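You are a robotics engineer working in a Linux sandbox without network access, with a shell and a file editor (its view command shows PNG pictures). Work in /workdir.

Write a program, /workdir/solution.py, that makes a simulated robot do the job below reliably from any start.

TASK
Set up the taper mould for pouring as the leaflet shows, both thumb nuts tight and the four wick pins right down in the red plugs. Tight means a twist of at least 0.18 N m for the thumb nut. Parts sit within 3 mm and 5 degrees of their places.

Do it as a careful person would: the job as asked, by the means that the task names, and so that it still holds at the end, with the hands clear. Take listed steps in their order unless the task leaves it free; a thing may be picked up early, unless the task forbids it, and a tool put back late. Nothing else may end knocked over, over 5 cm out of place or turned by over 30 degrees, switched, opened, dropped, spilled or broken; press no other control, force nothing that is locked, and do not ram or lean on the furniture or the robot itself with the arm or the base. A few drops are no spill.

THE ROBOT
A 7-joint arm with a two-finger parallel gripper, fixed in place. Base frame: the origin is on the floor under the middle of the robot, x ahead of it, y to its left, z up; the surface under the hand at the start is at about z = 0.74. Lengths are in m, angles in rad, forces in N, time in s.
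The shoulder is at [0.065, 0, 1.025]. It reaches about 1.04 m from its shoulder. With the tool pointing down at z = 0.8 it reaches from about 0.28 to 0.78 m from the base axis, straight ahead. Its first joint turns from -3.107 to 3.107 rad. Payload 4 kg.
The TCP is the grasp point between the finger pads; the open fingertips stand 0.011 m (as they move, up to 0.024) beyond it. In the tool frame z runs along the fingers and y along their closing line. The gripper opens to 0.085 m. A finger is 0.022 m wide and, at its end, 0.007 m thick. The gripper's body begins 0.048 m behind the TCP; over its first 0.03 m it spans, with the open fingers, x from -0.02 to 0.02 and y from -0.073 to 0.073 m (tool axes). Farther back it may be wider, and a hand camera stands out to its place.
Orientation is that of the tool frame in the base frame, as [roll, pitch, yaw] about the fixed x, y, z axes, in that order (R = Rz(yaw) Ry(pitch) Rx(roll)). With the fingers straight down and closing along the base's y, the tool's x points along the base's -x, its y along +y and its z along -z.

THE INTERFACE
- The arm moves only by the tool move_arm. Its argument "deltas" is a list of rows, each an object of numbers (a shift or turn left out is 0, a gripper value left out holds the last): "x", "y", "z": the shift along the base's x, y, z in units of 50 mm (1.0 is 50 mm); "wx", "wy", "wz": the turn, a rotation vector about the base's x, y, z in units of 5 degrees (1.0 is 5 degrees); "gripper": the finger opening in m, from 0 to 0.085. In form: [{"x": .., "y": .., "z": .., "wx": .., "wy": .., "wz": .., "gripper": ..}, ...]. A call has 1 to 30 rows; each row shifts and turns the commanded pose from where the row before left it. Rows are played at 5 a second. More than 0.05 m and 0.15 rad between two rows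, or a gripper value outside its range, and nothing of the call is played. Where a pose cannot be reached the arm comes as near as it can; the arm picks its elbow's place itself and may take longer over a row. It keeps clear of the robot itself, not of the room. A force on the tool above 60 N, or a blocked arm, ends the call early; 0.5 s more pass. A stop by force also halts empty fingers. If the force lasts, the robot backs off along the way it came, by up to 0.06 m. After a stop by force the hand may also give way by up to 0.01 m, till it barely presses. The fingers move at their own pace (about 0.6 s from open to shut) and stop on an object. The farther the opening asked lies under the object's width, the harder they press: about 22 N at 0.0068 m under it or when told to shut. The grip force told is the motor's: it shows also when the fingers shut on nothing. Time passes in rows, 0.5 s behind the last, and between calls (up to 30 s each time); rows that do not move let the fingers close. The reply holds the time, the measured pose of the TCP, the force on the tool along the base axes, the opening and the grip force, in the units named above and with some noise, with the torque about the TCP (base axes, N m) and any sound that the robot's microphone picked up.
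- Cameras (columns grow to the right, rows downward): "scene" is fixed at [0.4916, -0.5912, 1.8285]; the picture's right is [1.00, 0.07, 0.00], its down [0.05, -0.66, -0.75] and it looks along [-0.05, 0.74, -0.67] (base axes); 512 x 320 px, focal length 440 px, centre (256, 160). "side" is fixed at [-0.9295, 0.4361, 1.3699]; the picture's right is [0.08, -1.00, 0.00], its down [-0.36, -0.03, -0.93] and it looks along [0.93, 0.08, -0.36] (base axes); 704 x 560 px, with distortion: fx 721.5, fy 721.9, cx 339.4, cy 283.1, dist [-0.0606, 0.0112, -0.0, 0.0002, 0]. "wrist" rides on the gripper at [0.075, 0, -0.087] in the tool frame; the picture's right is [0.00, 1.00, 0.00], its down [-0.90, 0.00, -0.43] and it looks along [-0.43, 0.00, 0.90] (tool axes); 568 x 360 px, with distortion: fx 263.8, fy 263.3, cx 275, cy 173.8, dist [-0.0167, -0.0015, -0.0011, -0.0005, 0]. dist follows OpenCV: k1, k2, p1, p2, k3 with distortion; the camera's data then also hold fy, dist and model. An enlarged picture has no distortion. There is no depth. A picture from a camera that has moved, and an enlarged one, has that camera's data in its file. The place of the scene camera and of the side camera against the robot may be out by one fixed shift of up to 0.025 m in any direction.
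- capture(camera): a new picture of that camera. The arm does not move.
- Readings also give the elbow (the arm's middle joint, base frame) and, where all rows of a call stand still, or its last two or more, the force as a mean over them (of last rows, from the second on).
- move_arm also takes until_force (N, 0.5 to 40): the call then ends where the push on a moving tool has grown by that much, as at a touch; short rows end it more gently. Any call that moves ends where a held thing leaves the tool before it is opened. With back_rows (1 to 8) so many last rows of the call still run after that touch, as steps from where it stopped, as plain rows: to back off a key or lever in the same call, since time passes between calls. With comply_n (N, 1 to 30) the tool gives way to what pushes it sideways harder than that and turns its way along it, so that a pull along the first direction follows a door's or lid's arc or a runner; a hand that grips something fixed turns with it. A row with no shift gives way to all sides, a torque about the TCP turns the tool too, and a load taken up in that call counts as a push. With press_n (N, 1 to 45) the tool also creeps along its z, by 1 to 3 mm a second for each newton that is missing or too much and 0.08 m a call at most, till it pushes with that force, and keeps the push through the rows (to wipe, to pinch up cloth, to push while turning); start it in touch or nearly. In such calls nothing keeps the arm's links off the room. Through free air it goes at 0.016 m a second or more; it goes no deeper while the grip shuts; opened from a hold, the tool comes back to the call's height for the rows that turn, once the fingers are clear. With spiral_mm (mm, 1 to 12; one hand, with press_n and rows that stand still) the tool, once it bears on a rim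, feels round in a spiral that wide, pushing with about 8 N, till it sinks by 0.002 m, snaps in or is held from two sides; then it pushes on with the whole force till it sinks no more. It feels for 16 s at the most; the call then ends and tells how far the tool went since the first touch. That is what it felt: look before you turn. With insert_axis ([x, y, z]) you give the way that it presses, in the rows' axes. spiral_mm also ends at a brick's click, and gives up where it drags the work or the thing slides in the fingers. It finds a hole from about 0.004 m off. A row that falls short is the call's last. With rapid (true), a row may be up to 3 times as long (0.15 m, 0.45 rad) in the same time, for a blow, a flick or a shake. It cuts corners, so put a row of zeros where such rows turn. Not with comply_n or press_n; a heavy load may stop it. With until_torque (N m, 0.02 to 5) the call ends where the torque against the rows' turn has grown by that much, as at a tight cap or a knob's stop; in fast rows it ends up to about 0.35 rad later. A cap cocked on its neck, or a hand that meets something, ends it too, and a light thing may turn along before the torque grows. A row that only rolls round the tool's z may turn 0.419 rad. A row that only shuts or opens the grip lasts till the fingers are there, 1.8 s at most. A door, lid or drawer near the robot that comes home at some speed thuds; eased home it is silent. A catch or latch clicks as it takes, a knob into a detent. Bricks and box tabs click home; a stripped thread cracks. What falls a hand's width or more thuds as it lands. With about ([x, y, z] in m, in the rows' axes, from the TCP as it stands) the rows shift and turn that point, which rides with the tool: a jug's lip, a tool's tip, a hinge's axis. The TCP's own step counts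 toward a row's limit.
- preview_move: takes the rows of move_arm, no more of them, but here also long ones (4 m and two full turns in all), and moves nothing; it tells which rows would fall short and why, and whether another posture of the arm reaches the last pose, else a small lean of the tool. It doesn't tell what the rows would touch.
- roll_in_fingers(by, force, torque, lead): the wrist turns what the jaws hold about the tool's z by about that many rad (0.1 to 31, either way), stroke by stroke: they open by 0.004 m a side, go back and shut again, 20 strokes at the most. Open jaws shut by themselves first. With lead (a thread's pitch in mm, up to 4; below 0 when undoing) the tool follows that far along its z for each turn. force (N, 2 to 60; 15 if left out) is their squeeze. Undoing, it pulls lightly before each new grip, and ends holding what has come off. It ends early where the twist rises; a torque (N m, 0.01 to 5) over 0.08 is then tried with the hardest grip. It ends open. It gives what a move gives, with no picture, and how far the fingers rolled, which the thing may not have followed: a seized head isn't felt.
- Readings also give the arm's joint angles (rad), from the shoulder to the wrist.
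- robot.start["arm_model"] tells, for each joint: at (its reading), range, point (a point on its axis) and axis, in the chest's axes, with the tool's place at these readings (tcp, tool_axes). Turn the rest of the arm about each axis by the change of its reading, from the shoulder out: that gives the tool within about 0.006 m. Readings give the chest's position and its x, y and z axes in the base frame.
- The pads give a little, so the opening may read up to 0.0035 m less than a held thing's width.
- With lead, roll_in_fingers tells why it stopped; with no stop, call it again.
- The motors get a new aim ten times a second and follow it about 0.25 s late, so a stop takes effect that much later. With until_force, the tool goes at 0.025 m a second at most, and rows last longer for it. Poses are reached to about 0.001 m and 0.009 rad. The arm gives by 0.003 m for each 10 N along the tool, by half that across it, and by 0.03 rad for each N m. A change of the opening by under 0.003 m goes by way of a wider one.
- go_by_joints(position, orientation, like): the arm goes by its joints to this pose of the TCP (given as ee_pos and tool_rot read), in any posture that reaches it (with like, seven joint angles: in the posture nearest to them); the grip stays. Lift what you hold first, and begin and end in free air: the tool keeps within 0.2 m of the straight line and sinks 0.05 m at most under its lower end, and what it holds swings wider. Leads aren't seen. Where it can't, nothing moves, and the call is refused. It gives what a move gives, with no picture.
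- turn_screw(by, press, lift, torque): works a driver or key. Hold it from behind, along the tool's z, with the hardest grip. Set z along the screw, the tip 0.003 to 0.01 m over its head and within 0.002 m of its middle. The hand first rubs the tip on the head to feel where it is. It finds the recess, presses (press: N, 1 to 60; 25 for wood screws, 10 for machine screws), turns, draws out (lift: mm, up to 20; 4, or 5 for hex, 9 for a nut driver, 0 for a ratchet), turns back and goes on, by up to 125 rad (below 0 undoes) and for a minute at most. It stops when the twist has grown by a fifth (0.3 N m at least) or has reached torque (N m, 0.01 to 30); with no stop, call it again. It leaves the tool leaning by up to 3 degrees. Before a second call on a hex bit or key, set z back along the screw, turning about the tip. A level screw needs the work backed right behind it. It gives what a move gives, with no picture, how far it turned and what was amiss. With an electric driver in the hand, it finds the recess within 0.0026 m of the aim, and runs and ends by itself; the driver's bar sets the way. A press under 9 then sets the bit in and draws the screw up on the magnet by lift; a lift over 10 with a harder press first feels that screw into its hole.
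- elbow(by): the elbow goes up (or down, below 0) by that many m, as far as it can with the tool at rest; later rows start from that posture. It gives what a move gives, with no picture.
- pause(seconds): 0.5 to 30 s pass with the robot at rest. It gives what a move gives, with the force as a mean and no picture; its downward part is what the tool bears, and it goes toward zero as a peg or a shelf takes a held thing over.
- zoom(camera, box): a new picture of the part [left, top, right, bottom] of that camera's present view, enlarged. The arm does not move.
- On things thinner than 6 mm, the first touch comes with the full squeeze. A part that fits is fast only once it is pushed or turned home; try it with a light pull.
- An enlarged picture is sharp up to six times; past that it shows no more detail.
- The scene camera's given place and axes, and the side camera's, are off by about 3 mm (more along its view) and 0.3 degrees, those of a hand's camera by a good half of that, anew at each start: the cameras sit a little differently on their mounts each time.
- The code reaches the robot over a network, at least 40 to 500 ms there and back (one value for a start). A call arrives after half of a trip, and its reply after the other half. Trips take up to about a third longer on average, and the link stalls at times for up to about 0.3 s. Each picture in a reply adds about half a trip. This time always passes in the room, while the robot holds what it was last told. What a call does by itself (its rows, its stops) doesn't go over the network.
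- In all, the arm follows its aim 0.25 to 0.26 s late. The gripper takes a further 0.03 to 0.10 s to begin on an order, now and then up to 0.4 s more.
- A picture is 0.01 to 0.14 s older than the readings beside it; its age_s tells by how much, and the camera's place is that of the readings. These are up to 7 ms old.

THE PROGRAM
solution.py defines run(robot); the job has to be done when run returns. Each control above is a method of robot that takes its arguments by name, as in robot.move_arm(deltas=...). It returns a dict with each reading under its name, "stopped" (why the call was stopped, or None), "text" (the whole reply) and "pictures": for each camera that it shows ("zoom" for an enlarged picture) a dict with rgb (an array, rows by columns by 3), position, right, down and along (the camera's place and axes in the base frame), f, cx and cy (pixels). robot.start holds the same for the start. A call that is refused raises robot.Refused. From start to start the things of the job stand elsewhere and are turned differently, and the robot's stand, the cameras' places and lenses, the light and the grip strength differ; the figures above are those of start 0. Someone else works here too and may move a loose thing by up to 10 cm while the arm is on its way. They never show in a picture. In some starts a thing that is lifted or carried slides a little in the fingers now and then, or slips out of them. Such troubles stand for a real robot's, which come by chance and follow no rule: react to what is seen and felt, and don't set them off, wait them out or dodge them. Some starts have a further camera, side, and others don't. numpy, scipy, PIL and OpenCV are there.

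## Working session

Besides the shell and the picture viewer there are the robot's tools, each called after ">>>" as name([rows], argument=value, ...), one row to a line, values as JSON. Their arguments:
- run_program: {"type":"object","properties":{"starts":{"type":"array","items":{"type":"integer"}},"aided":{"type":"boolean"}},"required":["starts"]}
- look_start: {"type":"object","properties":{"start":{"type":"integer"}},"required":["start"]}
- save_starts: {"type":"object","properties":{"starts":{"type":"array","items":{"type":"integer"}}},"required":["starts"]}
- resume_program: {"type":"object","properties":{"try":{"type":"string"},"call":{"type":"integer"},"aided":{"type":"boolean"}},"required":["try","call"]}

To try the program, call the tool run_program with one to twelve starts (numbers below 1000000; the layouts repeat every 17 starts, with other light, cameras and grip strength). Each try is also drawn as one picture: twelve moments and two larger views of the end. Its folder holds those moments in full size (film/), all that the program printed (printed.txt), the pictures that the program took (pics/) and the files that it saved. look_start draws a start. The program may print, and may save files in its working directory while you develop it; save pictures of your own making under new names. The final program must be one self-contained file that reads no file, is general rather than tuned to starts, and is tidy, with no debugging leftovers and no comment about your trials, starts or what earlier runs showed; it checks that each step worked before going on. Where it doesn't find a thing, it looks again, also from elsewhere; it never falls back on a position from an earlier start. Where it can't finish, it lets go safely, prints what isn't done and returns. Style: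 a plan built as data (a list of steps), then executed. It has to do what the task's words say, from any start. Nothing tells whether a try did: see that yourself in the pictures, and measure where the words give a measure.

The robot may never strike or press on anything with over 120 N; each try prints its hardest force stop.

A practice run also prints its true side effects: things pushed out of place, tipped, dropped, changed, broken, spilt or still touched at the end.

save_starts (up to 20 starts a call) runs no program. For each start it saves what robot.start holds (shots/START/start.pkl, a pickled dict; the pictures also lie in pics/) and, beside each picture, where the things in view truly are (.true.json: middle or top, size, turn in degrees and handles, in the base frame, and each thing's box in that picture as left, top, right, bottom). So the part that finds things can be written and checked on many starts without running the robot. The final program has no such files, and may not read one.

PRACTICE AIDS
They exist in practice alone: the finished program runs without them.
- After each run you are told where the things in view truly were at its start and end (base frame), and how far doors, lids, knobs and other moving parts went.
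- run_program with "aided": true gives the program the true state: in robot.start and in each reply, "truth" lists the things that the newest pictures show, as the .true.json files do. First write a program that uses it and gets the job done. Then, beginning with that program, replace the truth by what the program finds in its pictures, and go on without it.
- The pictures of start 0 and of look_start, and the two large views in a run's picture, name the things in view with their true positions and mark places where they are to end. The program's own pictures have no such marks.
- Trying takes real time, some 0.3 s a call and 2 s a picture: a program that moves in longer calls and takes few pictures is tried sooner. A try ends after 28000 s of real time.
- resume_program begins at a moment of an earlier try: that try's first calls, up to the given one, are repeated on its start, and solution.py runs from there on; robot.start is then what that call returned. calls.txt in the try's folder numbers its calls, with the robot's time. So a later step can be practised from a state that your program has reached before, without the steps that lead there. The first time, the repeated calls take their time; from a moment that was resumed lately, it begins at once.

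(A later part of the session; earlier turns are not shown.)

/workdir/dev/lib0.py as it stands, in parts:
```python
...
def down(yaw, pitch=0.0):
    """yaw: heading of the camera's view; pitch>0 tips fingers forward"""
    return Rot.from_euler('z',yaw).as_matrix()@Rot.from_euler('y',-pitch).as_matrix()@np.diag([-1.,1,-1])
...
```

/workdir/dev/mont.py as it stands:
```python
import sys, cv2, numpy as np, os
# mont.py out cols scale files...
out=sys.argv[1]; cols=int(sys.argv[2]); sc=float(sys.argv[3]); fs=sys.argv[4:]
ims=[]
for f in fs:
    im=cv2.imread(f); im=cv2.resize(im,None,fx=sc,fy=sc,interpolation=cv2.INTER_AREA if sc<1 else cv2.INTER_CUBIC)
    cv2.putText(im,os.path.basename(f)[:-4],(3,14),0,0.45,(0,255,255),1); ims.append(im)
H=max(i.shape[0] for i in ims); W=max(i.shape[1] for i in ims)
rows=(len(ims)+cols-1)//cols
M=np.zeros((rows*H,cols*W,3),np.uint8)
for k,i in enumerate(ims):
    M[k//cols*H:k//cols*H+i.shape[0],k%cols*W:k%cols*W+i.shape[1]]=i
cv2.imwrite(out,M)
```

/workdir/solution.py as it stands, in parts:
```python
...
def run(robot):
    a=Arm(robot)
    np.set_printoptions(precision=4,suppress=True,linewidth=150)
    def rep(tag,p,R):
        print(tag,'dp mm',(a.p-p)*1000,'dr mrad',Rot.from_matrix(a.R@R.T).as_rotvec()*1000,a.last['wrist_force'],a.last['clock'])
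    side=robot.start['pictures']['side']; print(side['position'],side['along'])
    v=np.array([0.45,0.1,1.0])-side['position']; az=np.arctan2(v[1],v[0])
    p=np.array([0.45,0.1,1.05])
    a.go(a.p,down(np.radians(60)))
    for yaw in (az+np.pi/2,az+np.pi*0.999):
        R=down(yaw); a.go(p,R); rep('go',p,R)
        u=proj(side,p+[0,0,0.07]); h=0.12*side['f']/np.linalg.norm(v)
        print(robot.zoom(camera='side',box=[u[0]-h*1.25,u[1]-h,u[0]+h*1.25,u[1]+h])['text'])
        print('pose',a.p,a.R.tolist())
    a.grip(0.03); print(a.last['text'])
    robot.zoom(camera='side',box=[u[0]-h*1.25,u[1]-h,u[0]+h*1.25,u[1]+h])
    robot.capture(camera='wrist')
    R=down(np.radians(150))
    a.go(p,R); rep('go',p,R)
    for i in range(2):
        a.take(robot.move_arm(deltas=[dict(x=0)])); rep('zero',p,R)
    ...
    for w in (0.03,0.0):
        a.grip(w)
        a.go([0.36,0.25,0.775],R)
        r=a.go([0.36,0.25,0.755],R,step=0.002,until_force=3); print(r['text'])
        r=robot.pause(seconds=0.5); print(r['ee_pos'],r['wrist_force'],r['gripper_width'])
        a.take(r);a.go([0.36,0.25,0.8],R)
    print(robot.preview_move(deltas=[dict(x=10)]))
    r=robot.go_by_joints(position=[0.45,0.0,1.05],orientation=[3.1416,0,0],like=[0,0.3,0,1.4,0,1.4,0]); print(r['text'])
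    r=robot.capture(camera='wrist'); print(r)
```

View /tmp/a.png

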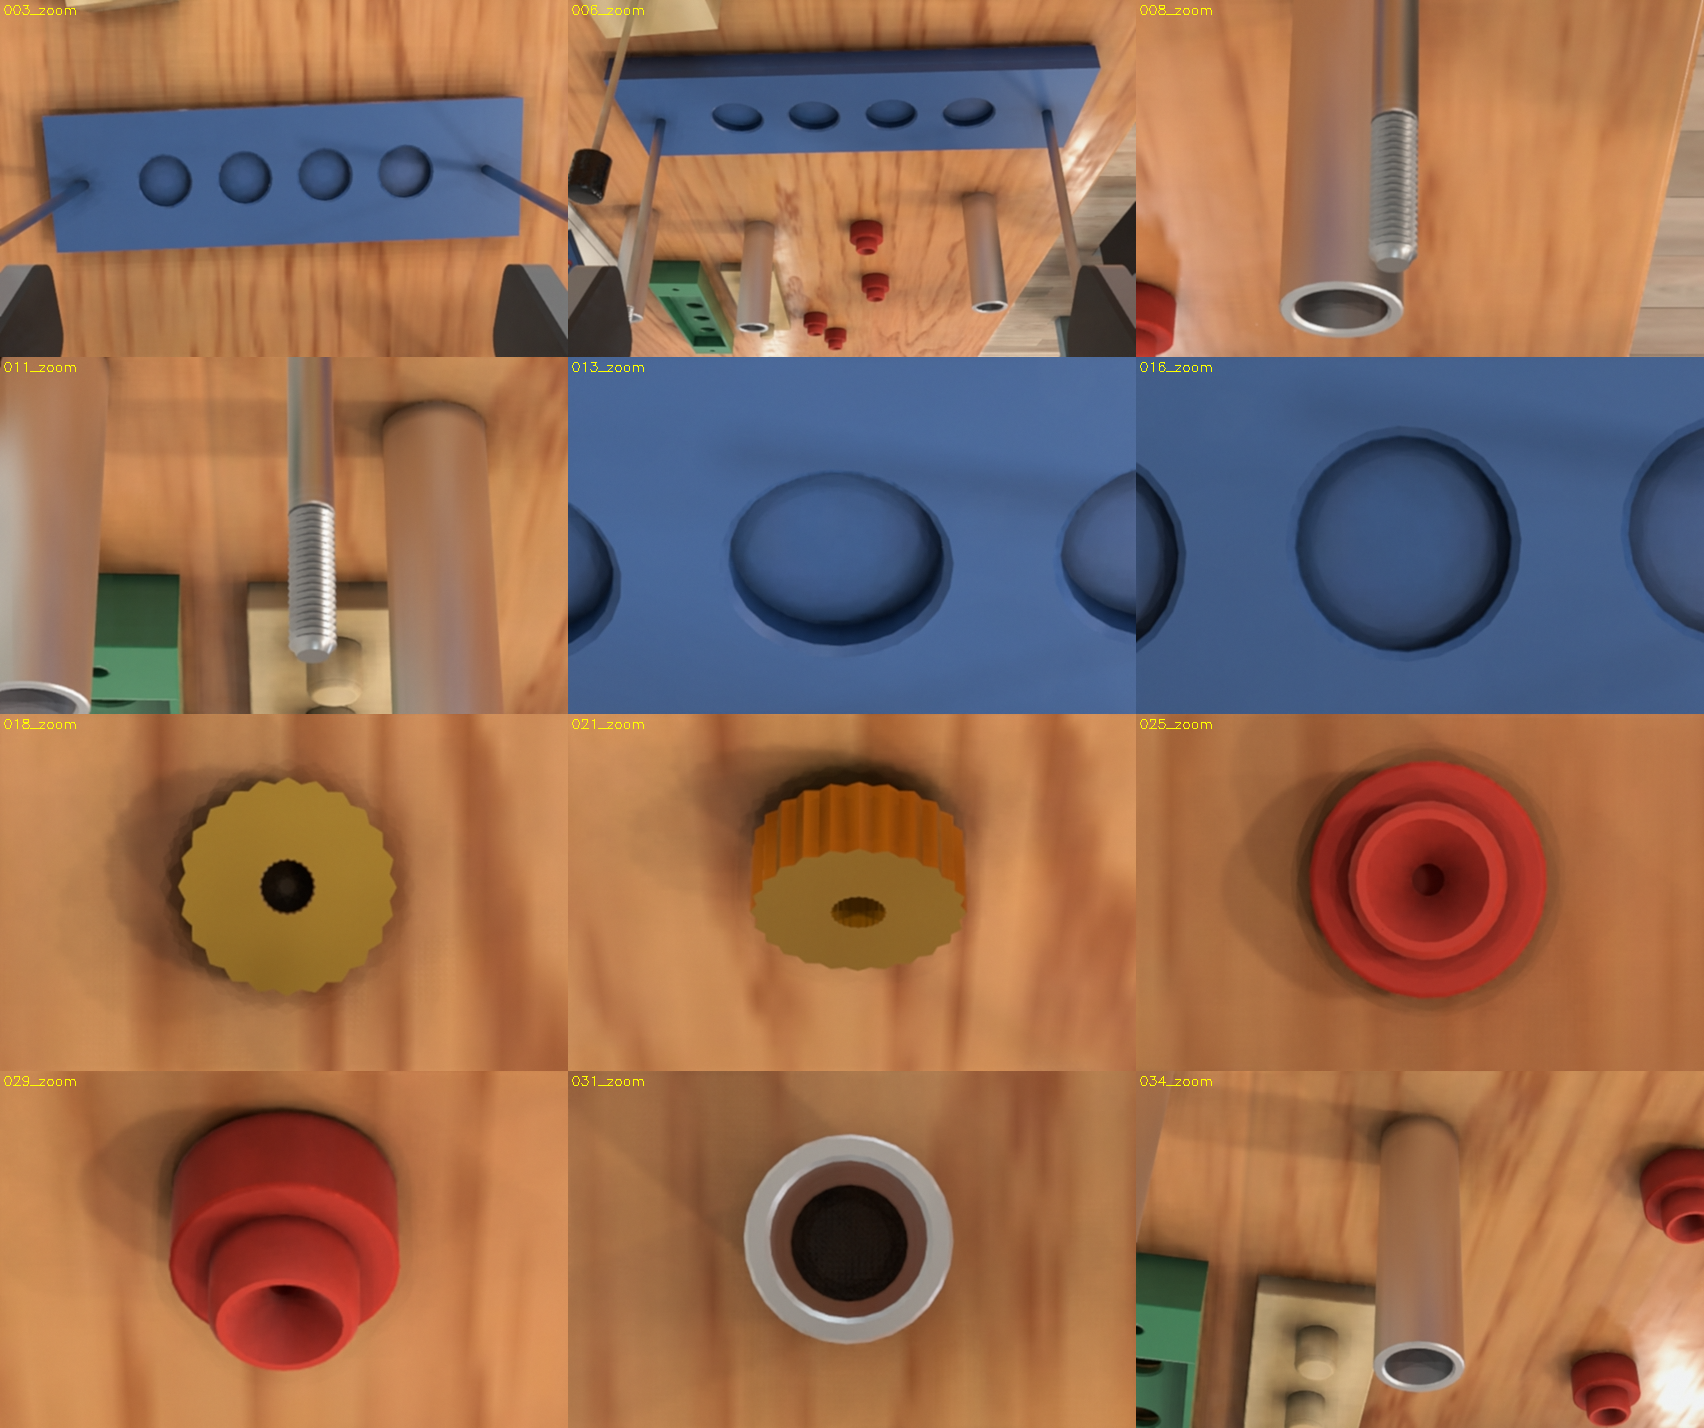

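```bash
cd /workdir; sed -i 's/p=np.array(\[0.45,0.1,1.05\])/p=np.array([0.42,0.15,0.9])/; s/box=\[u\[0\]-h\*1.25,u\[1\]-h,u\[0\]+h\*1.25,u\[1\]+h\]/box=[u[0]-h*1.25,max(0,u[1]-h),u[0]+h*1.25,u[1]+h]/g; s/u=proj(side,p+\[0,0,0.07\]); h=0.12/u=proj(side,p+[0,0,0.09]); h=0.13/' solution.py; sed -i "s/r=robot.capture(camera='wrist'); print(r)/r=robot.capture(camera='wrist'); print(r['text'],list(r))/" solution.py
```

```text
(no output)
```

>>> run_program(starts=[10], aided=true)

```text
start 10: the program ran to its end; ended at 62 s after 44 calls; force stops 0; side effects: none; picture: runs/007_start10/film.png
truly, at the start (base frame, m): mould base middle [0.45, -0.158, 0.817], turned -178.0 degrees; tip plug middle [0.473, 0.348, 0.752], turned 154.0 degrees; tip plug middle [0.495, 0.283, 0.752], turned -8.0 degrees; tip plug middle [0.427, 0.157, 0.752], turned -81.0 degrees; tip plug middle [0.438, 0.033, 0.752], turned -155.0 degrees; mould tube middle [0.53, 0.033, 0.785], turned -40.0 degrees; mould tube middle [0.349, -0.017, 0.785], turned 69.0 degrees; mould tube middle [0.623, 0.005, 0.785], turned -101.0 degrees; mould tube middle [0.709, 0.225, 0.785], turned -4.0 degrees; pouring head middle [0.627, 0.242, 0.752], turned -92.0 degrees; pin guide middle [0.651, -0.39, 0.756], turned -92.0 degrees; wick pin middle [0.539, -0.279, 0.812], turned -83.0 degrees; wick pin middle [0.545, -0.329, 0.812], turned -83.0 degrees; wick pin middle [0.549, -0.377, 0.812], turned -83.0 degrees; wick pin middle [0.554, -0.427, 0.812], turned -83.0 degrees; thumb nut middle [0.428, -0.293, 0.747], turned -75.0 degrees
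truly, at the end (base frame, m): mould base middle [0.45, -0.158, 0.817], turned -178.0 degrees; tip plug middle [0.473, 0.348, 0.752], turned 154.0 degrees; tip plug middle [0.495, 0.283, 0.752], turned -8.0 degrees; tip plug middle [0.427, 0.157, 0.752], turned -81.0 degrees; tip plug middle [0.438, 0.033, 0.752], turned -155.0 degrees; mould tube middle [0.53, 0.033, 0.785], turned -40.0 degrees; mould tube middle [0.349, -0.017, 0.785], turned 69.0 degrees; mould tube middle [0.623, 0.005, 0.785], turned -101.0 degrees; mould tube middle [0.709, 0.225, 0.785], turned -4.0 degrees; pouring head middle [0.627, 0.242, 0.752], turned -92.0 degrees; pin guide middle [0.651, -0.39, 0.756], turned -92.0 degrees; wick pin middle [0.539, -0.279, 0.812], turned -83.0 degrees; wick pin middle [0.545, -0.329, 0.812], turned -83.0 degrees; wick pin middle [0.549, -0.377, 0.812], turned -83.0 degrees; wick pin middle [0.554, -0.427, 0.812], turned -83.0 degrees; thumb nut middle [0.428, -0.293, 0.747], turned -75.0 degrees
': [0.029, 0.029, 0.024], 'yaw': 154.0, 'tilt': 0, 'foot_top_z': [0.74, 0.764]}, {'name': 'tip plug', 'centre': [0.495, 0.283, 0.752], 'size': [0.029, 0.029, 0.024], 'yaw': -8.0, 'tilt': 0, 'foot_top_z': [0.74, 0.764]}, {'name': 'tip plug', 'centre': [0.427, 0.157, 0.752], 'size': [0.029, 0.029, 0.024], 'yaw': -81.0, 'tilt': 0, 'foot_top_z': [0.74, 0.764]}, {'name': 'tip plug', 'centre': [0.438, 0.033, 0.752], 'size': [0.029, 0.029, 0.024], 'yaw': -155.0, 'tilt': 0, 'foot_top_z': [0.74, 0.764]}, {'name': 'mould tube', 'centre': [0.53, 0.033, 0.785], 'size': [0.026, 0.026, 0.09], 'yaw': -40.0, 'tilt': 0, 'foot_top_z': [0.74, 0.83]}, {'name': 'mould tube', 'centre': [0.349, -0.017, 0.785], 'size': [0.026, 0.026, 0.09], 'yaw': 69.0, 'tilt': 0, 'foot_top_z': [0.74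, 0.83]}, {'name': 'mould tube', 'centre': [0.623, 0.005, 0.785], 'size': [0.026, 0.026, 0.09], 'yaw': -101.0, 'tilt': 0, 'foot_top_z': [0.74, 0.83]}, {'name': 'mould tube', 'centre': [0.709, 0.225, 0.785], 'size': [0.026, 0.026, 0.09], 'yaw': -4.0, 'tilt': 0, 'foot_top_z': [0.74, 0.83]}, {'name': 'pouring head', 'centre': [0.627, 0.242, 0.752], 'size': [0.264, 0.048, 0.024], 'yaw': -92.0, 'tilt': 0, 'foot_top_z': [0.74, 0.764]}, {'name': 'pin guide', 'centre': [0.651, -0.39, 0.756], 'size': [0.264, 0.02, 0.008], 'yaw': -92.0, 'tilt': 0, 'foot_top_z': [0.752, 0.76]}, {'name': 'wick pin', 'centre': [0.539, -0.279, 0.812], 'size': [0.013, 0.013, 0.131], 'yaw': -83.0, 'tilt': 1, 'foot_top_z': [0.746, 0.878]}, {'name': 'wick pin', 'centre': [0.545, -0.329, 0.812], 'size': [0.013, 0.013, 0.131], 'yaw': -83.0, 'tilt': 1, 'foot_top_z': [0.746, 0.878]}, {'name': 'wick pin', 'centre': [0.549, -0.377, 0.812], 'size': [0.013, 0.013, 0.131], 'yaw': -83.0, 'tilt': 1, 'foot_top_z': [0.746, 0.878]}, {'name': 'wick pin', 'centre': [0.554, -0.427, 0.812], 'size': [0.013, 0.013, 0.131], 'yaw': -83.0, 'tilt': 1, 'foot_top_z': [0.746, 0.878]}, {'name': 'thumb nut', 'centre': [0.428, -0.293, 0.747], 'size': [0.026, 0.026, 0.014], 'yaw': -75.0, 'tilt': 0, 'foot_top_z': [0.74, 0.754]}], 'pictures': {}}
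clock: 61.4
ee_pos: [0.4498, -0.0001, 1.0502]
tool_rot: [3.141, 0.0, -0.004]
wrist_force: [0.3, 0.1, -0.3]
moment: [0.01, -0.02, -0.01]
gripper_width: 0.0
grip_force: 29.2
joint angles: [-0.126, 0.211, -0.152, 1.611, 0.033, 1.325, -0.033]
elbow: [0.1462, -0.0156, 1.4355]
chest position: [-0.0, -0.0, 1.0245]
chest axes: [[1.0, 0.0, 0.0], [0.0, 1.0, 0.0], [0.0, 0.0, 1.0]]
taken ['stopped', 'text', 'taken', 'truth', 'pictures']
```

```bash
cd /workdir; d=$(ls -d runs/* | tail -1); cat $d/printed.txt | cut -c1-330 | grep -v '^chest\|^elbow\|^tool_rot' | head -120; ls $d/pics; python3 dev/mont.py /tmp/a.png 3 0.9 $d/pics/*zoom.png
```

```text
[0.2349 0.8386 1.0867] [ 0.29   -0.9188 -0.2679]
go dp mm [-1.7  0.9  0. ] dr mrad [-5.3702 -1.5616 -0.7959] [0.0, 0.2, -0.2] 5.6
2.50 times; it has an f, cx and cy of its own
pose [0.4183 0.1509 0.9   ] [[-0.9603357146144498, -0.2788420399583236, 0.0015594831948464573], [-0.278846400794334, 0.960320696071788, -0.005370796983880341], [0.0, -0.005592624435546041, -0.9999843611536747]]
go dp mm [ 1.2 -1.3 -1.1] dr mrad [-2.3618  0.979  -1.4522] [0.1, -0.4, 0.1] 9.4
2.50 times; it has an f, cx and cy of its own
pose [0.4212 0.1487 0.8989] [[0.27519810157057284, -0.9613870412073475, -0.0009807601819187294], [-0.9613854611430765, -0.2751952406300217, -0.002361066983053748], [0.001999998666666933, 0.0015926497311820565, -0.9999967317307427]]
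clock: 11.4
ee_pos: [0.4211, 0.1486, 0.8991]
wrist_force: [0.2, -0.2, 0.3]
mean force: [0.1, -0.05, -0.23]
moment: [0.0, 0.01, -0.04]
gripper_width: 0.0305
grip_force: 0.0
joint angles: [0.49, 0.375, 0.134, 1.92, -0.063, 0.852, -1.62]
joints allow a turn about the tool's z of: [2.618, -5.934]
go dp mm [-1.1  0.5  0.3] dr mrad [-5.0805  6.3903  1.6102] [0.0, 0.3, 0.8] 14.5
zero dp mm [-1.   0.5  0.6] dr mrad [-4.2053  5.8973 -1.3913] [-0.7, 0.6, -0.2] 15.6
zero dp mm [-1.   0.5  0.5] dr mrad [-4.2053  5.8973 -1.3913] [0.4, 0.5, -0.3] 16.7
pause dp mm [-1.   0.5  0.5] dr mrad [-4.2053  5.8973 -1.3913] [0.2, 1.0, -0.8] 18.5
corr dp mm [-0.3 -0.3  0.5] dr mrad [ 1.3819 -0.7918  6.5988] [0.4, 0.2, 0.7] 19.6
corr dp mm [ 0.4  0.5 -0.5] dr mrad [ 1.3787 -0.7973 -1.4012] [0.2, -1.2, -0.7] 20.7
corr dp mm [0.4 0.4 0.6] dr mrad [ 1.3787 -0.7973 -1.4012] [-0.3, 0.2, 0.4] 21.7
0.2mm dp mm [0.4 0.4 0.4] dr mrad [ 1.3787 -0.7973 -1.4012] [0.7, 0.0, 0.1] 22.8
0.2mm dp mm [ 1.  -0.3  0.6] dr mrad [ 1.3787 -0.7973 -1.4012] [-0.2, 0.6, -0.5] 24.0
0.2mm dp mm [ 0.9 -0.2  0.6] dr mrad [ 1.3787 -0.7973 -1.4012] [-0.3, 0.5, 0.2] 25.1
0.2mm dp mm [ 0.9 -0.2  0.6] dr mrad [ 1.3787 -0.7973 -1.4012] [0.3, -0.4, -0.3] 26.2
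-0.2mm dp mm [ 1.  -0.3 -0.5] dr mrad [ 1.3787 -0.7973 -1.4012] [-0.4, 0.4, -0.3] 27.2
-0.2mm dp mm [-0.2 -0.2  0.7] dr mrad [ 1.3787 -0.7973 -1.4012] [0.0, 0.8, 0.8] 28.3
-0.2mm dp mm [ 0.1 -0.3  0. ] dr mrad [ 1.3787 -0.7973 -1.4012] [0.1, -0.6, 0.4] 29.4
go dp mm [ 0.  -1.5  0.2] dr mrad [ 3.3825  2.6637 -2.4044] [0.2, 0.1, -0.3] 31.2
corr dp mm [0.6 1.4 0.1] dr mrad [-8.207  -1.0527  4.5823] [0.9, 0.2, -0.1] 32.3
corr dp mm [ 0.1 -0.4  0.3] dr mrad [ 5.8405 -1.0801 -5.4068] [-1.2, 0.1, -0.2] 33.4
go dp mm [-1.  -1.4  0.1] dr mrad [-4.9789  0.5503  5.5942] [-1.0, 0.4, -0.2] 35.8
corr dp mm [0.  1.3 0.5] dr mrad [ 0.375  -2.529  -3.3996] [0.0, 0.0, 0.5] 36.9
corr dp mm [ 0.9  0.2 -0.4] dr mrad [ 0.375  -2.529  -3.3996] [-0.7, -0.7, 0.7] 37.9
go dp mm [ 0.7  0.2 -1.3] dr mrad [1.2341 7.362  5.6078] [0.5, -0.1, -0.4] 39.8
corr dp mm [-0.5 -0.4 -0.6] dr mrad [ 2.1089 -3.5299 -1.3976] [-0.4, 0.7, -0.1] 40.8
corr dp mm [0.3 0.7 0.9] dr mrad [-4.8386  2.8046 -3.4012] [-1.2, 0.4, 0.5] 41.9
clock: 46.6
ee_pos: [0.3601, 0.2506, 0.7637]
wrist_force: [-0.3, -0.6, 0.4]
moment: [0.0, 0.01, -0.01]
gripper_width: 0.0305
grip_force: 0.3
joint angles: [0.668, 0.658, -0.033, 2.047, 0.051, 0.435, -1.26]
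joints allow a turn about the tool's z of: [2.967, -5.411]
stopped in row 8: the force on the tool changed by as much as was asked; the commanded pose now lies on the row's line, as far along as the tool got
[0.3602, 0.2507, 0.7637] [-0.1, 0.4, 0.6] 0.0305
clock: 54.0
ee_pos: [0.3601, 0.2508, 0.7639]
wrist_force: [-0.2, -0.5, 1.1]
moment: [-0.02, 0.0, 0.03]
gripper_width: 0.0
grip_force: 28.8
joint angles: [0.667, 0.658, -0.033, 2.044, 0.038, 0.438, -1.253]
joints allow a turn about the tool's z of: [2.967, -5.411]
stopped in row 8: the force on the tool changed by as much as was asked; the commanded pose now lies on the row's line, as far along as the tool got
[0.3603, 0.251, 0.7639] [-0.9, 0.5, -0.6] 0.0
{'stopped': None, 'text': 'would fall short: row 1 (row 1: joint 4 at its end (1 is at the shoulder); short by 0.111 m and 0.0 rad; no clear posture reaches the last pose from here; it does with the tool turned by [0.14, -0.506, 0.0] rad about the base axes)', 'would fall short': 'row 1 (row 1: joint 4 at its end (1 is at the sh
clock: 61.4
ee_pos: [0.4498, -0.0001, 1.0502]
wrist_force: [0.3, 0.1, -0.3]
moment: [0.01, -0.02, -0.01]
gripper_width: 0.0
grip_force: 29.2
joint angles: [-0.126, 0.211, -0.152, 1.611, 0.033, 1.325, -0.033]
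taken ['stopped', 'text', 'taken', 'truth', 'pictures']
000_scene.json
000_scene.png
000_side.json
000_side.png
000_wrist.json
000_wrist.png
004_zoom.json
004_zoom.png
006_zoom.json
006_zoom.png
009_zoom.json
009_zoom.png
010_wrist.json
010_wrist.png
054_wrist.json
054_wrist.png
```

```bash
cd /workdir; cat > /tmp/m.py <<'E'
import cv2, json, numpy as np
d='runs/007_start10/pics/'
poses=[([0.4183,0.1509,0.9],[[-0.96033,-0.27884,0.00156],[-0.27885,0.96032,-0.00537],[0,-0.00559,-0.99998]]),([0.4212,0.1487,0.8989],[[0.2752,-0.96139,-0.00098],[-0.96139,-0.2752,-0.00236],[0.002,0.00159,-1]])]
out=[]
for f,(p,R),ax in zip(('004','006','009'),poses+poses[1:],(0,1,1)):
    c=json.load(open(d+f+'_zoom.json')); im=cv2.imread(d+f+'_zoom.png'); R=np.array(R)
    a,z=np.meshgrid(np.arange(-0.13,0.13,0.0005),np.arange(-0.25,0.04,0.0005))
    X=np.array(p)+a[...,None]*R[:,ax]+z[...,None]*R[:,2]-c['position']
    w=X@c['along']; u=c['cx']+c['f']*(X@c['right'])/w; v=c['cy']+c['f']*(X@c['down'])/w
    o=cv2.remap(im,u.astype('f4'),v.astype('f4'),1); o=(255*(o/255.)**0.55).astype('u1')
    for k in range(-12,13,2):
        cv2.line(o,(260+k*20,0),(260+k*20,580),(0,255,255) if k==0 else (0,140,140),1); cv2.putText(o,str(k),(260+k*20,575),0,0.35,(0,0,255))
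    for k in range(-24,5,2):
        cv2.line(o,(0,500+k*20),(520,500+k*20),(0,255,255) if k==0 else (0,140,140),1); cv2.putText(o,str(k),(0,500+k*20),0,0.35,(0,0,255))
    out.append(o)
cv2.imwrite('/tmp/a.png',np.hstack(out))
E
python3 /tmp/m.py; grep "would fall" runs/007_start10/printed.txt | cut -c300-900
```

```text
nt 4 at its end (1 is at the shoulder); short by 0.111 m and 0.0 rad; no clear posture reaches the last pose from here; it does with the tool turned by [0.14, -0.506, 0.0] rad about the base axes)', 'truth': [{'name': 'mould base', 'centre': [0.45, -0.158, 0.817], 'size': [0.27, 0.08, 0.154], 'yaw': -178.0, 'tilt': 0, 'foot_top_z': [0.74, 0.894]}, {'name': 'tip plug', 'centre': [0.473, 0.348, 0.752], 'size': [0.029, 0.029, 0.024], 'yaw': 154.0, 'tilt': 0, 'foot_top_z': [0.74, 0.764]}, {'name': 'tip plug', 'centre': [0.495, 0.283, 0.752], 'size': [0.029, 0.029, 0.024], 'yaw': -8.0, 'tilt': 0, 'f
```

View /tmp/a.png

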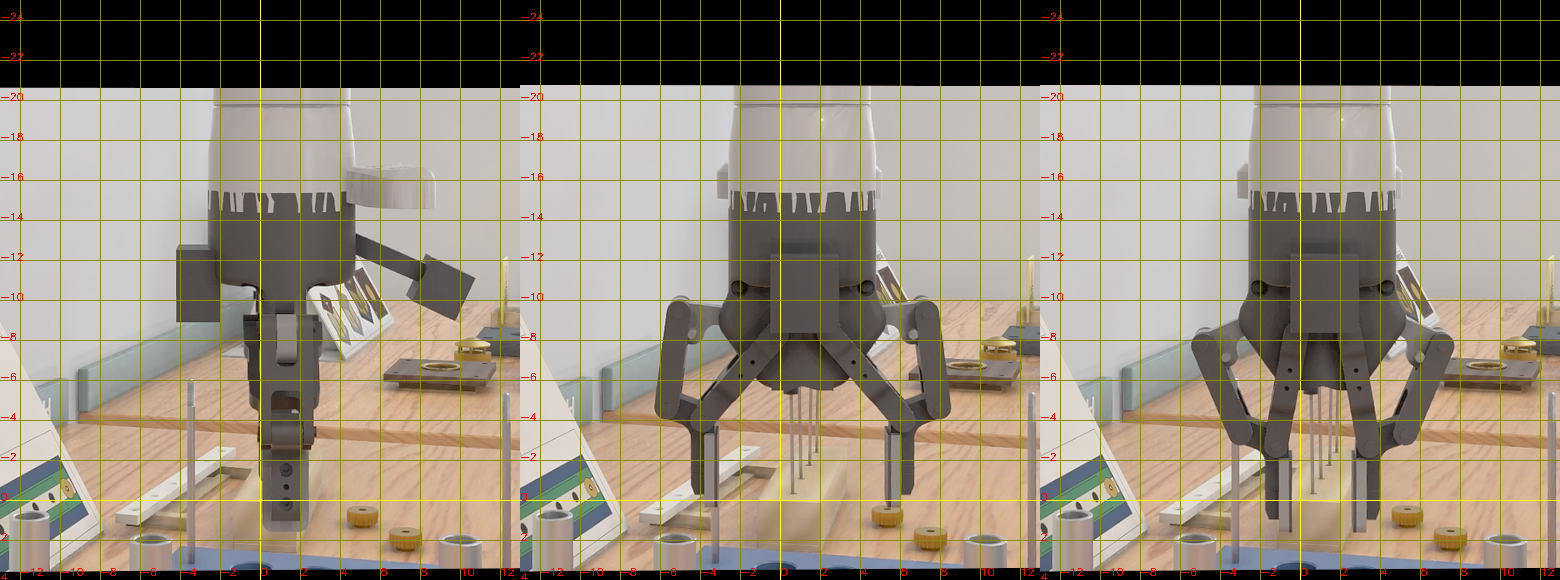

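```bash
cd /workdir; cat dev/lib0.py > solution.py; cat >> solution.py <<'E'
import time, pickle
def run(robot):
    log=[]
    p=np.array([0.42,0.15,0.95]); R=down(np.radians(150))
    r=robot.go_by_joints(position=list(p),orientation=list(Rot.from_matrix(R).as_euler('xyz')),like=[0.4,0.3,0,1.8,0,1.0,-0.8])
    def rec(tag,r):
        Rm=Rot.from_euler('xyz',r['tool_rot']).as_matrix()
        log.append((tag,p.copy(),R.copy(),np.array(r['ee_pos']),Rm,r['joint angles'],r['clock']))
    rec('abs',r)
    def mv(tag,d=(0,0,0),w=(0,0,0),n=1,**k):
        nonlocal p,R
        d=np.array(d,float)/1000; w=np.array(w,float)/1000
        rows=[dict(x=d[0]/n/.05,y=d[1]/n/.05,z=d[2]/n/.05,wx=np.degrees(w[0])/5/n,wy=np.degrees(w[1])/5/n,wz=np.degrees(w[2])/5/n)]*n
        p=p+d; R=Rot.from_rotvec(w).as_matrix()@R
        rec(tag,robot.move_arm(deltas=rows,**k))
    for i in range(3): mv('zero')
    for i in range(14): mv('x.2',(0.2,0,0))
    for i in range(8): mv('z.25',(0,0,0.25))
    for i in range(12): mv('wz1.5',w=(0,0,1.5))
    for i in range(12): mv('wx1.5',w=(1.5,0,0))
    for i in range(6): mv('z-5',(0,0,-5.3))
    for i in range(4): mv('z+20',(0,0,20.3),n=2)
    for i in range(5): mv('z-5uf',(0,0,-5.3),n=3,until_force=5)
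    for i in range(8): mv('xuf',(0.2,0,0),until_force=5)
    for i in range(6): mv('xy',(3.3,-2.1,0))
    for i in range(4): rec('pause',robot.pause(seconds=0.5))
    pickle.dump(log,open('q.pkl','wb'))
E
```

```text
(no output)
```

>>> run_program(starts=[10], aided=true)

```text
start 10: the program ran to its end; ended at 97 s after 83 calls; force stops 0; side effects: none; picture: runs/008_start10/film.png
truly, at the start (base frame, m): mould base middle [0.45, -0.158, 0.817], turned -178.0 degrees; tip plug middle [0.473, 0.348, 0.752], turned 154.0 degrees; tip plug middle [0.495, 0.283, 0.752], turned -8.0 degrees; tip plug middle [0.427, 0.157, 0.752], turned -81.0 degrees; tip plug middle [0.438, 0.033, 0.752], turned -155.0 degrees; mould tube middle [0.53, 0.033, 0.785], turned -40.0 degrees; mould tube middle [0.349, -0.017, 0.785], turned 69.0 degrees; mould tube middle [0.623, 0.005, 0.785], turned -101.0 degrees; mould tube middle [0.709, 0.225, 0.785], turned -4.0 degrees; pouring head middle [0.627, 0.242, 0.752], turned -92.0 degrees; pin guide middle [0.651, -0.39, 0.756], turned -92.0 degrees; wick pin middle [0.539, -0.279, 0.812], turned -83.0 degrees; wick pin middle [0.545, -0.329, 0.812], turned -83.0 degrees; wick pin middle [0.549, -0.377, 0.812], turned -83.0 degrees; wick pin middle [0.554, -0.427, 0.812], turned -83.0 degrees; thumb nut middle [0.428, -0.293, 0.747], turned -75.0 degrees
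truly, at the end (base frame, m): mould base middle [0.45, -0.158, 0.817], turned -178.0 degrees; tip plug middle [0.473, 0.348, 0.752], turned 154.0 degrees; tip plug middle [0.495, 0.283, 0.752], turned -8.0 degrees; tip plug middle [0.427, 0.157, 0.752], turned -81.0 degrees; tip plug middle [0.438, 0.033, 0.752], turned -155.0 degrees; mould tube middle [0.53, 0.033, 0.785], turned -40.0 degrees; mould tube middle [0.349, -0.017, 0.785], turned 69.0 degrees; mould tube middle [0.623, 0.005, 0.785], turned -101.0 degrees; mould tube middle [0.709, 0.225, 0.785], turned -4.0 degrees; pouring head middle [0.627, 0.242, 0.752], turned -92.0 degrees; pin guide middle [0.651, -0.39, 0.756], turned -92.0 degrees; wick pin middle [0.539, -0.279, 0.812], turned -83.0 degrees; wick pin middle [0.545, -0.329, 0.812], turned -83.0 degrees; wick pin middle [0.549, -0.377, 0.812], turned -83.0 degrees; wick pin middle [0.554, -0.427, 0.812], turned -83.0 degrees; thumb nut middle [0.428, -0.293, 0.747], turned -75.0 degrees
```

```bash
cd /workdir; d=$(ls -d runs/* | tail -1); ls $d; python3 - $d <<'E'
import pickle,sys,numpy as np,glob
from scipy.spatial.transform import Rotation as Rot
np.set_printoptions(precision=1,suppress=True,floatmode='fixed',sign=' ')
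L=pickle.load(open(glob.glob(sys.argv[1]+'/**/q.pkl',recursive=True)[0],'rb'))
p0,R0=L[0][1],L[0][2]
for t,p,R,pm,Rm,q,c in L:
    print('%-6s'%t,(pm-p0)*1e3,'e',(pm-p)*1e3,'r',Rot.from_matrix(Rm@R0.T).as_rotvec()*1e3,'e',Rot.from_matrix(Rm@R.T).as_rotvec()*1e3)
E
```

```text
calls.txt
film
film.png
pics
printed.txt
q.pkl
solution.py
abs    [ 0.0 -0.4 -0.2] e [ 0.0 -0.4 -0.2] r [ 1.1 -5.3 -1.4] e [ 1.1 -5.3 -1.4]
zero   [ 0.1 -0.5 -0.1] e [ 0.1 -0.5 -0.1] r [ 2.1 -3.5 -3.4] e [ 2.1 -3.5 -3.4]
zero   [ 0.1 -0.5 -0.1] e [ 0.1 -0.5 -0.1] r [ 2.1 -3.5 -3.4] e [ 2.1 -3.5 -3.4]
zero   [ 0.1 -0.5 -0.1] e [ 0.1 -0.5 -0.1] r [ 2.1 -3.5 -3.4] e [ 2.1 -3.5 -3.4]
x.2    [ 0.1 -0.5 -0.1] e [-0.1 -0.5 -0.1] r [ 2.1 -3.5 -3.4] e [ 2.1 -3.5 -3.4]
x.2    [ 0.8  0.3 -0.2] e [ 0.4  0.3 -0.2] r [ 2.1 -3.5 -3.4] e [ 2.1 -3.5 -3.4]
x.2    [ 0.0 -0.6  1.1] e [-0.6 -0.6  1.1] r [ 2.1 -3.5 -3.4] e [ 2.1 -3.5 -3.4]
x.2    [ 0.1 -0.5  1.0] e [-0.7 -0.5  1.0] r [ 2.1 -3.5 -3.4] e [ 2.1 -3.5 -3.4]
x.2    [ 0.6 -0.1  0.2] e [-0.4 -0.1  0.2] r [ 2.1 -3.5 -1.4] e [ 2.1 -3.5 -1.4]
x.2    [ 0.5 -0.3  0.5] e [-0.7 -0.3  0.5] r [ 2.1 -3.5 -3.4] e [ 2.1 -3.5 -3.4]
x.2    [ 1.4  0.0  0.6] e [ 0.0  0.0  0.6] r [ 2.1 -3.5 -3.4] e [ 2.1 -3.5 -3.4]
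x.2    [ 1.1  0.1  0.8] e [-0.5  0.1  0.8] r [ 2.1 -3.5 -3.4] e [ 2.1 -3.5 -3.4]
x.2    [ 1.1  0.1  0.8] e [-0.7  0.1  0.8] r [ 2.1 -3.5 -3.4] e [ 2.1 -3.5 -3.4]
x.2    [ 2.8 -0.3 -0.6] e [ 0.8 -0.3 -0.6] r [ 2.1 -3.5 -3.4] e [ 2.1 -3.5 -3.4]
x.2    [ 2.7 -0.2 -0.4] e [ 0.5 -0.2 -0.4] r [ 2.1 -3.5 -3.4] e [ 2.1 -3.5 -3.4]
x.2    [ 2.7 -0.3 -0.5] e [ 0.3 -0.3 -0.5] r [ 2.1 -3.5 -3.4] e [ 2.1 -3.5 -3.4]
x.2    [ 2.7 -0.2 -0.5] e [ 0.1 -0.2 -0.5] r [ 2.1 -3.5 -3.4] e [ 2.1 -3.5 -3.4]
x.2    [ 2.7 -0.2 -0.5] e [-0.1 -0.2 -0.5] r [ 2.1 -3.5 -3.4] e [ 2.1 -3.5 -3.4]
z.25   [ 2.7 -0.3 -0.5] e [-0.1 -0.3 -0.7] r [ 2.1 -3.5 -3.4] e [ 2.1 -3.5 -3.4]
z.25   [ 2.6 -0.1  0.7] e [-0.2 -0.1  0.2] r [ 2.1 -3.5 -3.4] e [ 2.1 -3.5 -3.4]
z.25   [ 2.6 -0.1  0.6] e [-0.2 -0.1 -0.1] r [ 2.1 -3.5 -3.4] e [ 2.1 -3.5 -3.4]
z.25   [ 2.6  0.1  1.7] e [-0.2  0.1  0.7] r [ 2.1 -3.5 -3.4] e [ 2.1 -3.5 -3.4]
z.25   [ 2.6  0.1  1.6] e [-0.2  0.1  0.4] r [ 2.1 -3.5 -3.4] e [ 2.1 -3.5 -3.4]
z.25   [ 2.6  0.1  1.6] e [-0.2  0.1  0.1] r [ 2.1 -3.5 -3.4] e [ 2.1 -3.5 -3.4]
z.25   [ 3.5  0.7  1.5] e [ 0.7  0.7 -0.2] r [ 2.1 -3.5 -3.4] e [ 2.1 -3.5 -3.4]
z.25   [ 2.8  0.1  1.8] e [ 0.0  0.1 -0.2] r [ 2.1 -3.5 -3.4] e [ 2.1 -3.5 -3.4]
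wz1.5  [ 2.8  0.2  1.7] e [ 0.0  0.2 -0.3] r [ 2.1 -3.5 -3.4] e [ 2.1 -3.5 -4.9]
wz1.5  [ 2.7  0.2  1.7] e [-0.1  0.2 -0.3] r [ 2.1 -3.5  7.6] e [ 2.1 -3.5  4.6]
wz1.5  [ 2.8  0.2  1.7] e [ 0.0  0.2 -0.3] r [ 2.1 -3.5  5.6] e [ 2.1 -3.5  1.1]
wz1.5  [ 2.8  0.2  1.7] e [ 0.0  0.2 -0.3] r [ 2.1 -3.5  5.6] e [ 2.1 -3.5 -0.4]
wz1.5  [ 3.6 -0.9  1.6] e [ 0.8 -0.9 -0.4] r [ 2.1 -3.5  5.6] e [ 2.1 -3.5 -1.9]
wz1.5  [ 3.6 -0.8  1.5] e [ 0.8 -0.8 -0.5] r [ 2.1 -3.5  5.6] e [ 2.1 -3.5 -3.4]
wz1.5  [ 2.7  0.0  1.7] e [-0.1  0.0 -0.3] r [ 2.1 -3.5  5.6] e [ 2.1 -3.5 -4.9]
wz1.5  [ 2.9  0.1  0.7] e [ 0.1  0.1 -1.3] r [ 2.1 -3.5 13.6] e [ 2.2 -3.5  1.6]
wz1.5  [ 2.9  0.1  0.8] e [ 0.1  0.1 -1.2] r [ 2.1 -3.5 13.6] e [ 2.2 -3.5  0.1]
wz1.5  [ 2.9  0.1  0.8] e [ 0.1  0.1 -1.2] r [ 2.1 -3.5 13.6] e [ 2.2 -3.5 -1.4]
wz1.5  [ 2.9  0.0  1.8] e [ 0.1  0.0 -0.2] r [ 2.1 -3.5 13.6] e [ 2.2 -3.5 -2.9]
wz1.5  [ 2.9  0.0  1.6] e [ 0.1  0.0 -0.4] r [ 2.1 -3.5 13.6] e [ 2.2 -3.5 -4.4]
wx1.5  [ 2.9  0.0  1.7] e [ 0.1  0.0 -0.3] r [ 2.1 -3.5 13.6] e [ 0.7 -3.5 -4.4]
wx1.5  [ 2.9  0.0  1.7] e [ 0.1  0.0 -0.3] r [ 2.1 -3.5 13.6] e [-0.8 -3.5 -4.4]
wx1.5  [ 2.9  0.0  1.7] e [ 0.1  0.0 -0.3] r [ 2.1 -3.5 13.6] e [-2.3 -3.5 -4.4]
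wx1.5  [ 2.9  0.0  1.7] e [ 0.1  0.0 -0.3] r [ 2.1 -3.5 13.6] e [-3.8 -3.5 -4.4]
wx1.5  [ 3.0 -0.1  1.7] e [ 0.2 -0.1 -0.3] r [  7.3   1.6  14.6] e [-0.2  1.7 -3.4]
wx1.5  [ 3.0  0.0  1.7] e [ 0.2  0.0 -0.3] r [  7.3   1.6  14.6] e [-1.7  1.7 -3.4]
wx1.5  [ 3.0  0.0  1.7] e [ 0.2  0.0 -0.3] r [  7.3   1.6  14.6] e [-3.2  1.7 -3.4]
wx1.5  [ 3.0  0.0  1.7] e [ 0.2  0.0 -0.3] r [  7.3   1.6  14.6] e [-4.7  1.7 -3.4]
wx1.5  [ 3.3 -0.4  1.8] e [ 0.5 -0.4 -0.2] r [13.3 -4.1 15.6] e [-0.2 -4.0 -2.4]
wx1.5  [ 3.1 -0.3  1.8] e [ 0.3 -0.3 -0.2] r [13.3 -4.1 15.6] e [-1.7 -4.0 -2.5]
wx1.5  [ 3.1 -0.3  1.8] e [ 0.3 -0.3 -0.2] r [13.3 -4.1 15.6] e [-3.2 -4.0 -2.5]
wx1.5  [ 3.2 -0.4  1.9] e [ 0.4 -0.4 -0.1] r [ 21.2   1.8  15.5] e [ 3.2  2.0 -2.5]
z-5    [ 2.8 -0.3 -3.3] e [ 0.0 -0.3  0.0] r [ 19.5   2.7  15.5] e [ 1.5  2.9 -2.5]
z-5    [ 2.8 -0.5 -8.9] e [ 0.0 -0.5 -0.3] r [ 19.5   2.7  15.5] e [ 1.5  2.9 -2.5]
z-5    [  3.0  -0.4 -14.1] e [ 0.2 -0.4 -0.2] r [ 19.5   2.7  15.5] e [ 1.5  2.9 -2.5]
z-5    [  3.0  -0.4 -19.6] e [ 0.2 -0.4 -0.4] r [ 19.5   2.7  15.5] e [ 1.5  2.9 -2.5]
z-5    [  3.1  -0.5 -24.8] e [ 0.3 -0.5 -0.3] r [ 19.5   2.7  15.5] e [ 1.5  2.9 -2.5]
z-5    [  3.3  -0.3 -29.8] e [ 0.5 -0.3  0.0] r [ 21.2   1.8  15.5] e [ 3.2  2.0 -2.5]
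z+20   [ 3.2 -0.1 -9.4] e [ 0.4 -0.1  0.1] r [ 20.7   0.9  15.5] e [ 2.7  1.1 -2.5]
z+20   [ 2.7 -0.2 11.1] e [-0.1 -0.2  0.3] r [ 21.2   1.8  15.5] e [ 3.2  2.0 -2.5]
z+20   [  3.9   1.1  30.6] e [ 1.1  1.1 -0.5] r [ 20.7   0.9  15.5] e [ 2.7  1.1 -2.5]
z+20   [  3.0   0.4  51.6] e [ 0.2  0.4  0.2] r [ 20.7   0.9  15.5] e [ 2.7  1.1 -2.5]
z-5uf  [  3.5   0.3  46.0] e [ 0.7  0.3 -0.1] r [ 19.5   2.7  15.5] e [ 1.5  2.9 -2.5]
z-5uf  [  3.3   0.5  40.3] e [ 0.5  0.5 -0.5] r [ 19.5   2.7  15.5] e [ 1.5  2.9 -2.5]
z-5uf  [ 2.7 -0.2 34.9] e [-0.1 -0.2 -0.6] r [ 19.5   2.7  15.5] e [ 1.5  2.9 -2.5]
z-5uf  [ 3.1 -0.1 29.6] e [ 0.3 -0.1 -0.6] r [ 19.5   2.7  15.5] e [ 1.5  2.9 -2.5]
z-5uf  [ 2.9 -0.1 25.3] e [ 0.1 -0.1  0.4] r [ 19.5   2.7  15.5] e [ 1.5  2.9 -2.5]
xuf    [  2.8   0.0  24.6] e [-0.2  0.0 -0.3] r [ 21.2   1.8  15.5] e [ 3.2  2.0 -2.5]
xuf    [  3.7   0.7  24.4] e [ 0.5  0.7 -0.5] r [ 19.5   2.7  15.5] e [ 1.5  2.9 -2.5]
xuf    [  3.7   0.6  24.5] e [ 0.3  0.6 -0.4] r [ 21.2   1.8  15.5] e [ 3.2  2.0 -2.5]
xuf    [  3.7   0.6  24.5] e [ 0.1  0.6 -0.4] r [ 21.2   1.8  15.5] e [ 3.2  2.0 -2.5]
xuf    [  4.5   0.0  25.3] e [ 0.7  0.0  0.4] r [ 21.2   1.8  15.5] e [ 3.2  2.0 -2.5]
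xuf    [  4.4   0.1  25.3] e [ 0.4  0.1  0.4] r [ 21.2   1.8  15.5] e [ 3.2  2.0 -2.5]
xuf    [  4.8   0.7  24.3] e [ 0.6  0.7 -0.6] r [ 19.5   2.7  15.5] e [ 1.5  2.9 -2.5]
xuf    [  4.4   0.3  25.1] e [ 0.0  0.3  0.2] r [ 21.2   1.8  15.5] e [ 3.2  2.0 -2.5]
xy     [ 8.4 -1.7 24.0] e [ 0.7  0.4 -0.9] r [ 19.5   2.7  15.5] e [ 1.5  2.9 -2.5]
xy     [11.0 -4.5 24.3] e [ 0.0 -0.3 -0.6] r [ 21.2   1.8  15.5] e [ 3.2  2.0 -2.5]
xy     [14.9 -6.1 23.4] e [ 0.6  0.2 -1.5] r [ 21.2   1.8  15.5] e [ 3.2  2.0 -2.5]
xy     [18.0 -7.7 23.7] e [ 0.4  0.7 -1.2] r [ 21.2   1.8  15.5] e [ 3.2  2.0 -2.5]
xy     [ 20.4 -10.0  23.6] e [-0.5  0.5 -1.3] r [ 21.2   1.8  15.5] e [ 3.2  2.0 -2.5]
xy     [ 24.2 -11.9  23.9] e [ 0.0  0.7 -1.0] r [ 21.2   1.8  15.5] e [ 3.2  2.0 -2.5]
pause  [ 24.4 -12.1  23.9] e [ 0.2  0.5 -1.0] r [ 21.2   1.8  15.5] e [ 3.2  2.0 -2.5]
pause  [ 24.4 -12.1  23.8] e [ 0.2  0.5 -1.1] r [ 21.2   1.8  15.5] e [ 3.2  2.0 -2.5]
pause  [ 24.4 -12.1  23.8] e [ 0.2  0.5 -1.1] r [ 21.2   1.8  15.5] e [ 3.2  2.0 -2.5]
pause  [ 24.4 -12.1  23.8] e [ 0.2  0.5 -1.1] r [ 21.2   1.8  15.5] e [ 3.2  2.0 -2.5]
```

```bash
cd /workdir; cat > dev/collect1.py <<'E'
import math, pickle
import numpy as np
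from scipy.spatial.transform import Rotation as Rot
def rz(a): return Rot.from_rotvec([0,0,a]).as_matrix()
def ry(a): return Rot.from_rotvec([0,a,0]).as_matrix()
def down(yaw,pitch=0.): return rz(yaw)@ry(-pitch)@np.diag([-1.,1,-1])
S=np.array([0.06,0,1.025]); L1,L2,L3=0.4208,0.3143,0.3095
CAM=np.array([0.075,0,-0.087])
def joints(p,R):
    d=p-L3*R[:,2]-S; D=np.linalg.norm(d)
    j1=math.atan2(d[1],d[0]); j4=math.pi-math.acos(max(-1,(L1**2+L2**2-D*D)/(2*L1*L2)))
    j2=math.atan2(math.hypot(d[0],d[1]),d[2])-math.acos(min(1,(L1**2+D*D-L2**2)/(2*L1*D)))
    M=(rz(j1)@ry(j2+j4)).T@R@rz(math.pi)
    a,b,c=Rot.from_matrix(M).as_euler('ZYZ')
    return [j1,j2,0,j4,-a,b,-c]
def run(robot):
    p=np.array(robot.start['ee_pos']); R=Rot.from_euler('xyz',robot.start['tool_rot']).as_matrix()
    log=[]
    def go(p1,R1):
        nonlocal p,R
        d=p1-p; w=Rot.from_matrix(R1@R.T).as_rotvec()
        n=max(1,math.ceil(max(np.linalg.norm(d)/0.045,np.linalg.norm(w)/0.14)))
        d=d/n/.05; w=np.degrees(w)/n/5
        r=robot.move_arm(deltas=[dict(x=d[0],y=d[1],z=d[2],wx=w[0],wy=w[1],wz=w[2])]*n+[{}])
        p,R=p1,R1
        return r
    def station(b):
        R=down(b+math.pi/2,-0.21); c=np.array([S[0]+0.5*math.cos(b),0.5*math.sin(b),1.24])
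        return c-R@CAM,R
    go(np.array([p[0],p[1],1.14]),R)
    T=robot.start['truth']; b=[t for t in T if t['name']=='pin guide'][0]
    b0=math.radians(-40 if abs(b['yaw']+90)<15 else -5)
    p,R=station(b0)
    r=robot.go_by_joints(position=list(p),orientation=list(Rot.from_matrix(R).as_euler('xyz')),like=joints(p,R))
    for k in range(7):
        r=go(*station(b0+math.radians(19*k)))
        z=robot.zoom(camera='wrist',box=[140,0,495,225])
        log.append(('survey',r,z))
    B=[t for t in T if t['name']=='mould base'][0]; c=np.array(B['centre']); c[2]=0.754
    bb=math.atan2(c[1],c[0]-S[0])
    for rel,pitch,dist in ((-1.9,-0.21,0.36),(-0.7,0.1,0.4),(0.7,-0.45,0.38),(2.0,0.0,0.36)):
        R1=down(bb+math.pi+rel,pitch); v=R1@np.array([-math.sin(0.21),0,math.cos(0.21)])
        r=go(c-v*dist-R1@CAM,R1)
        z=robot.zoom(camera='wrist',box=[98,0,453,225])
        log.append(('base',r,z))
    pickle.dump((robot.start,log),open('log.pkl','wb'))
E
cp dev/collect1.py solution.py
```

```text
(no output)
```

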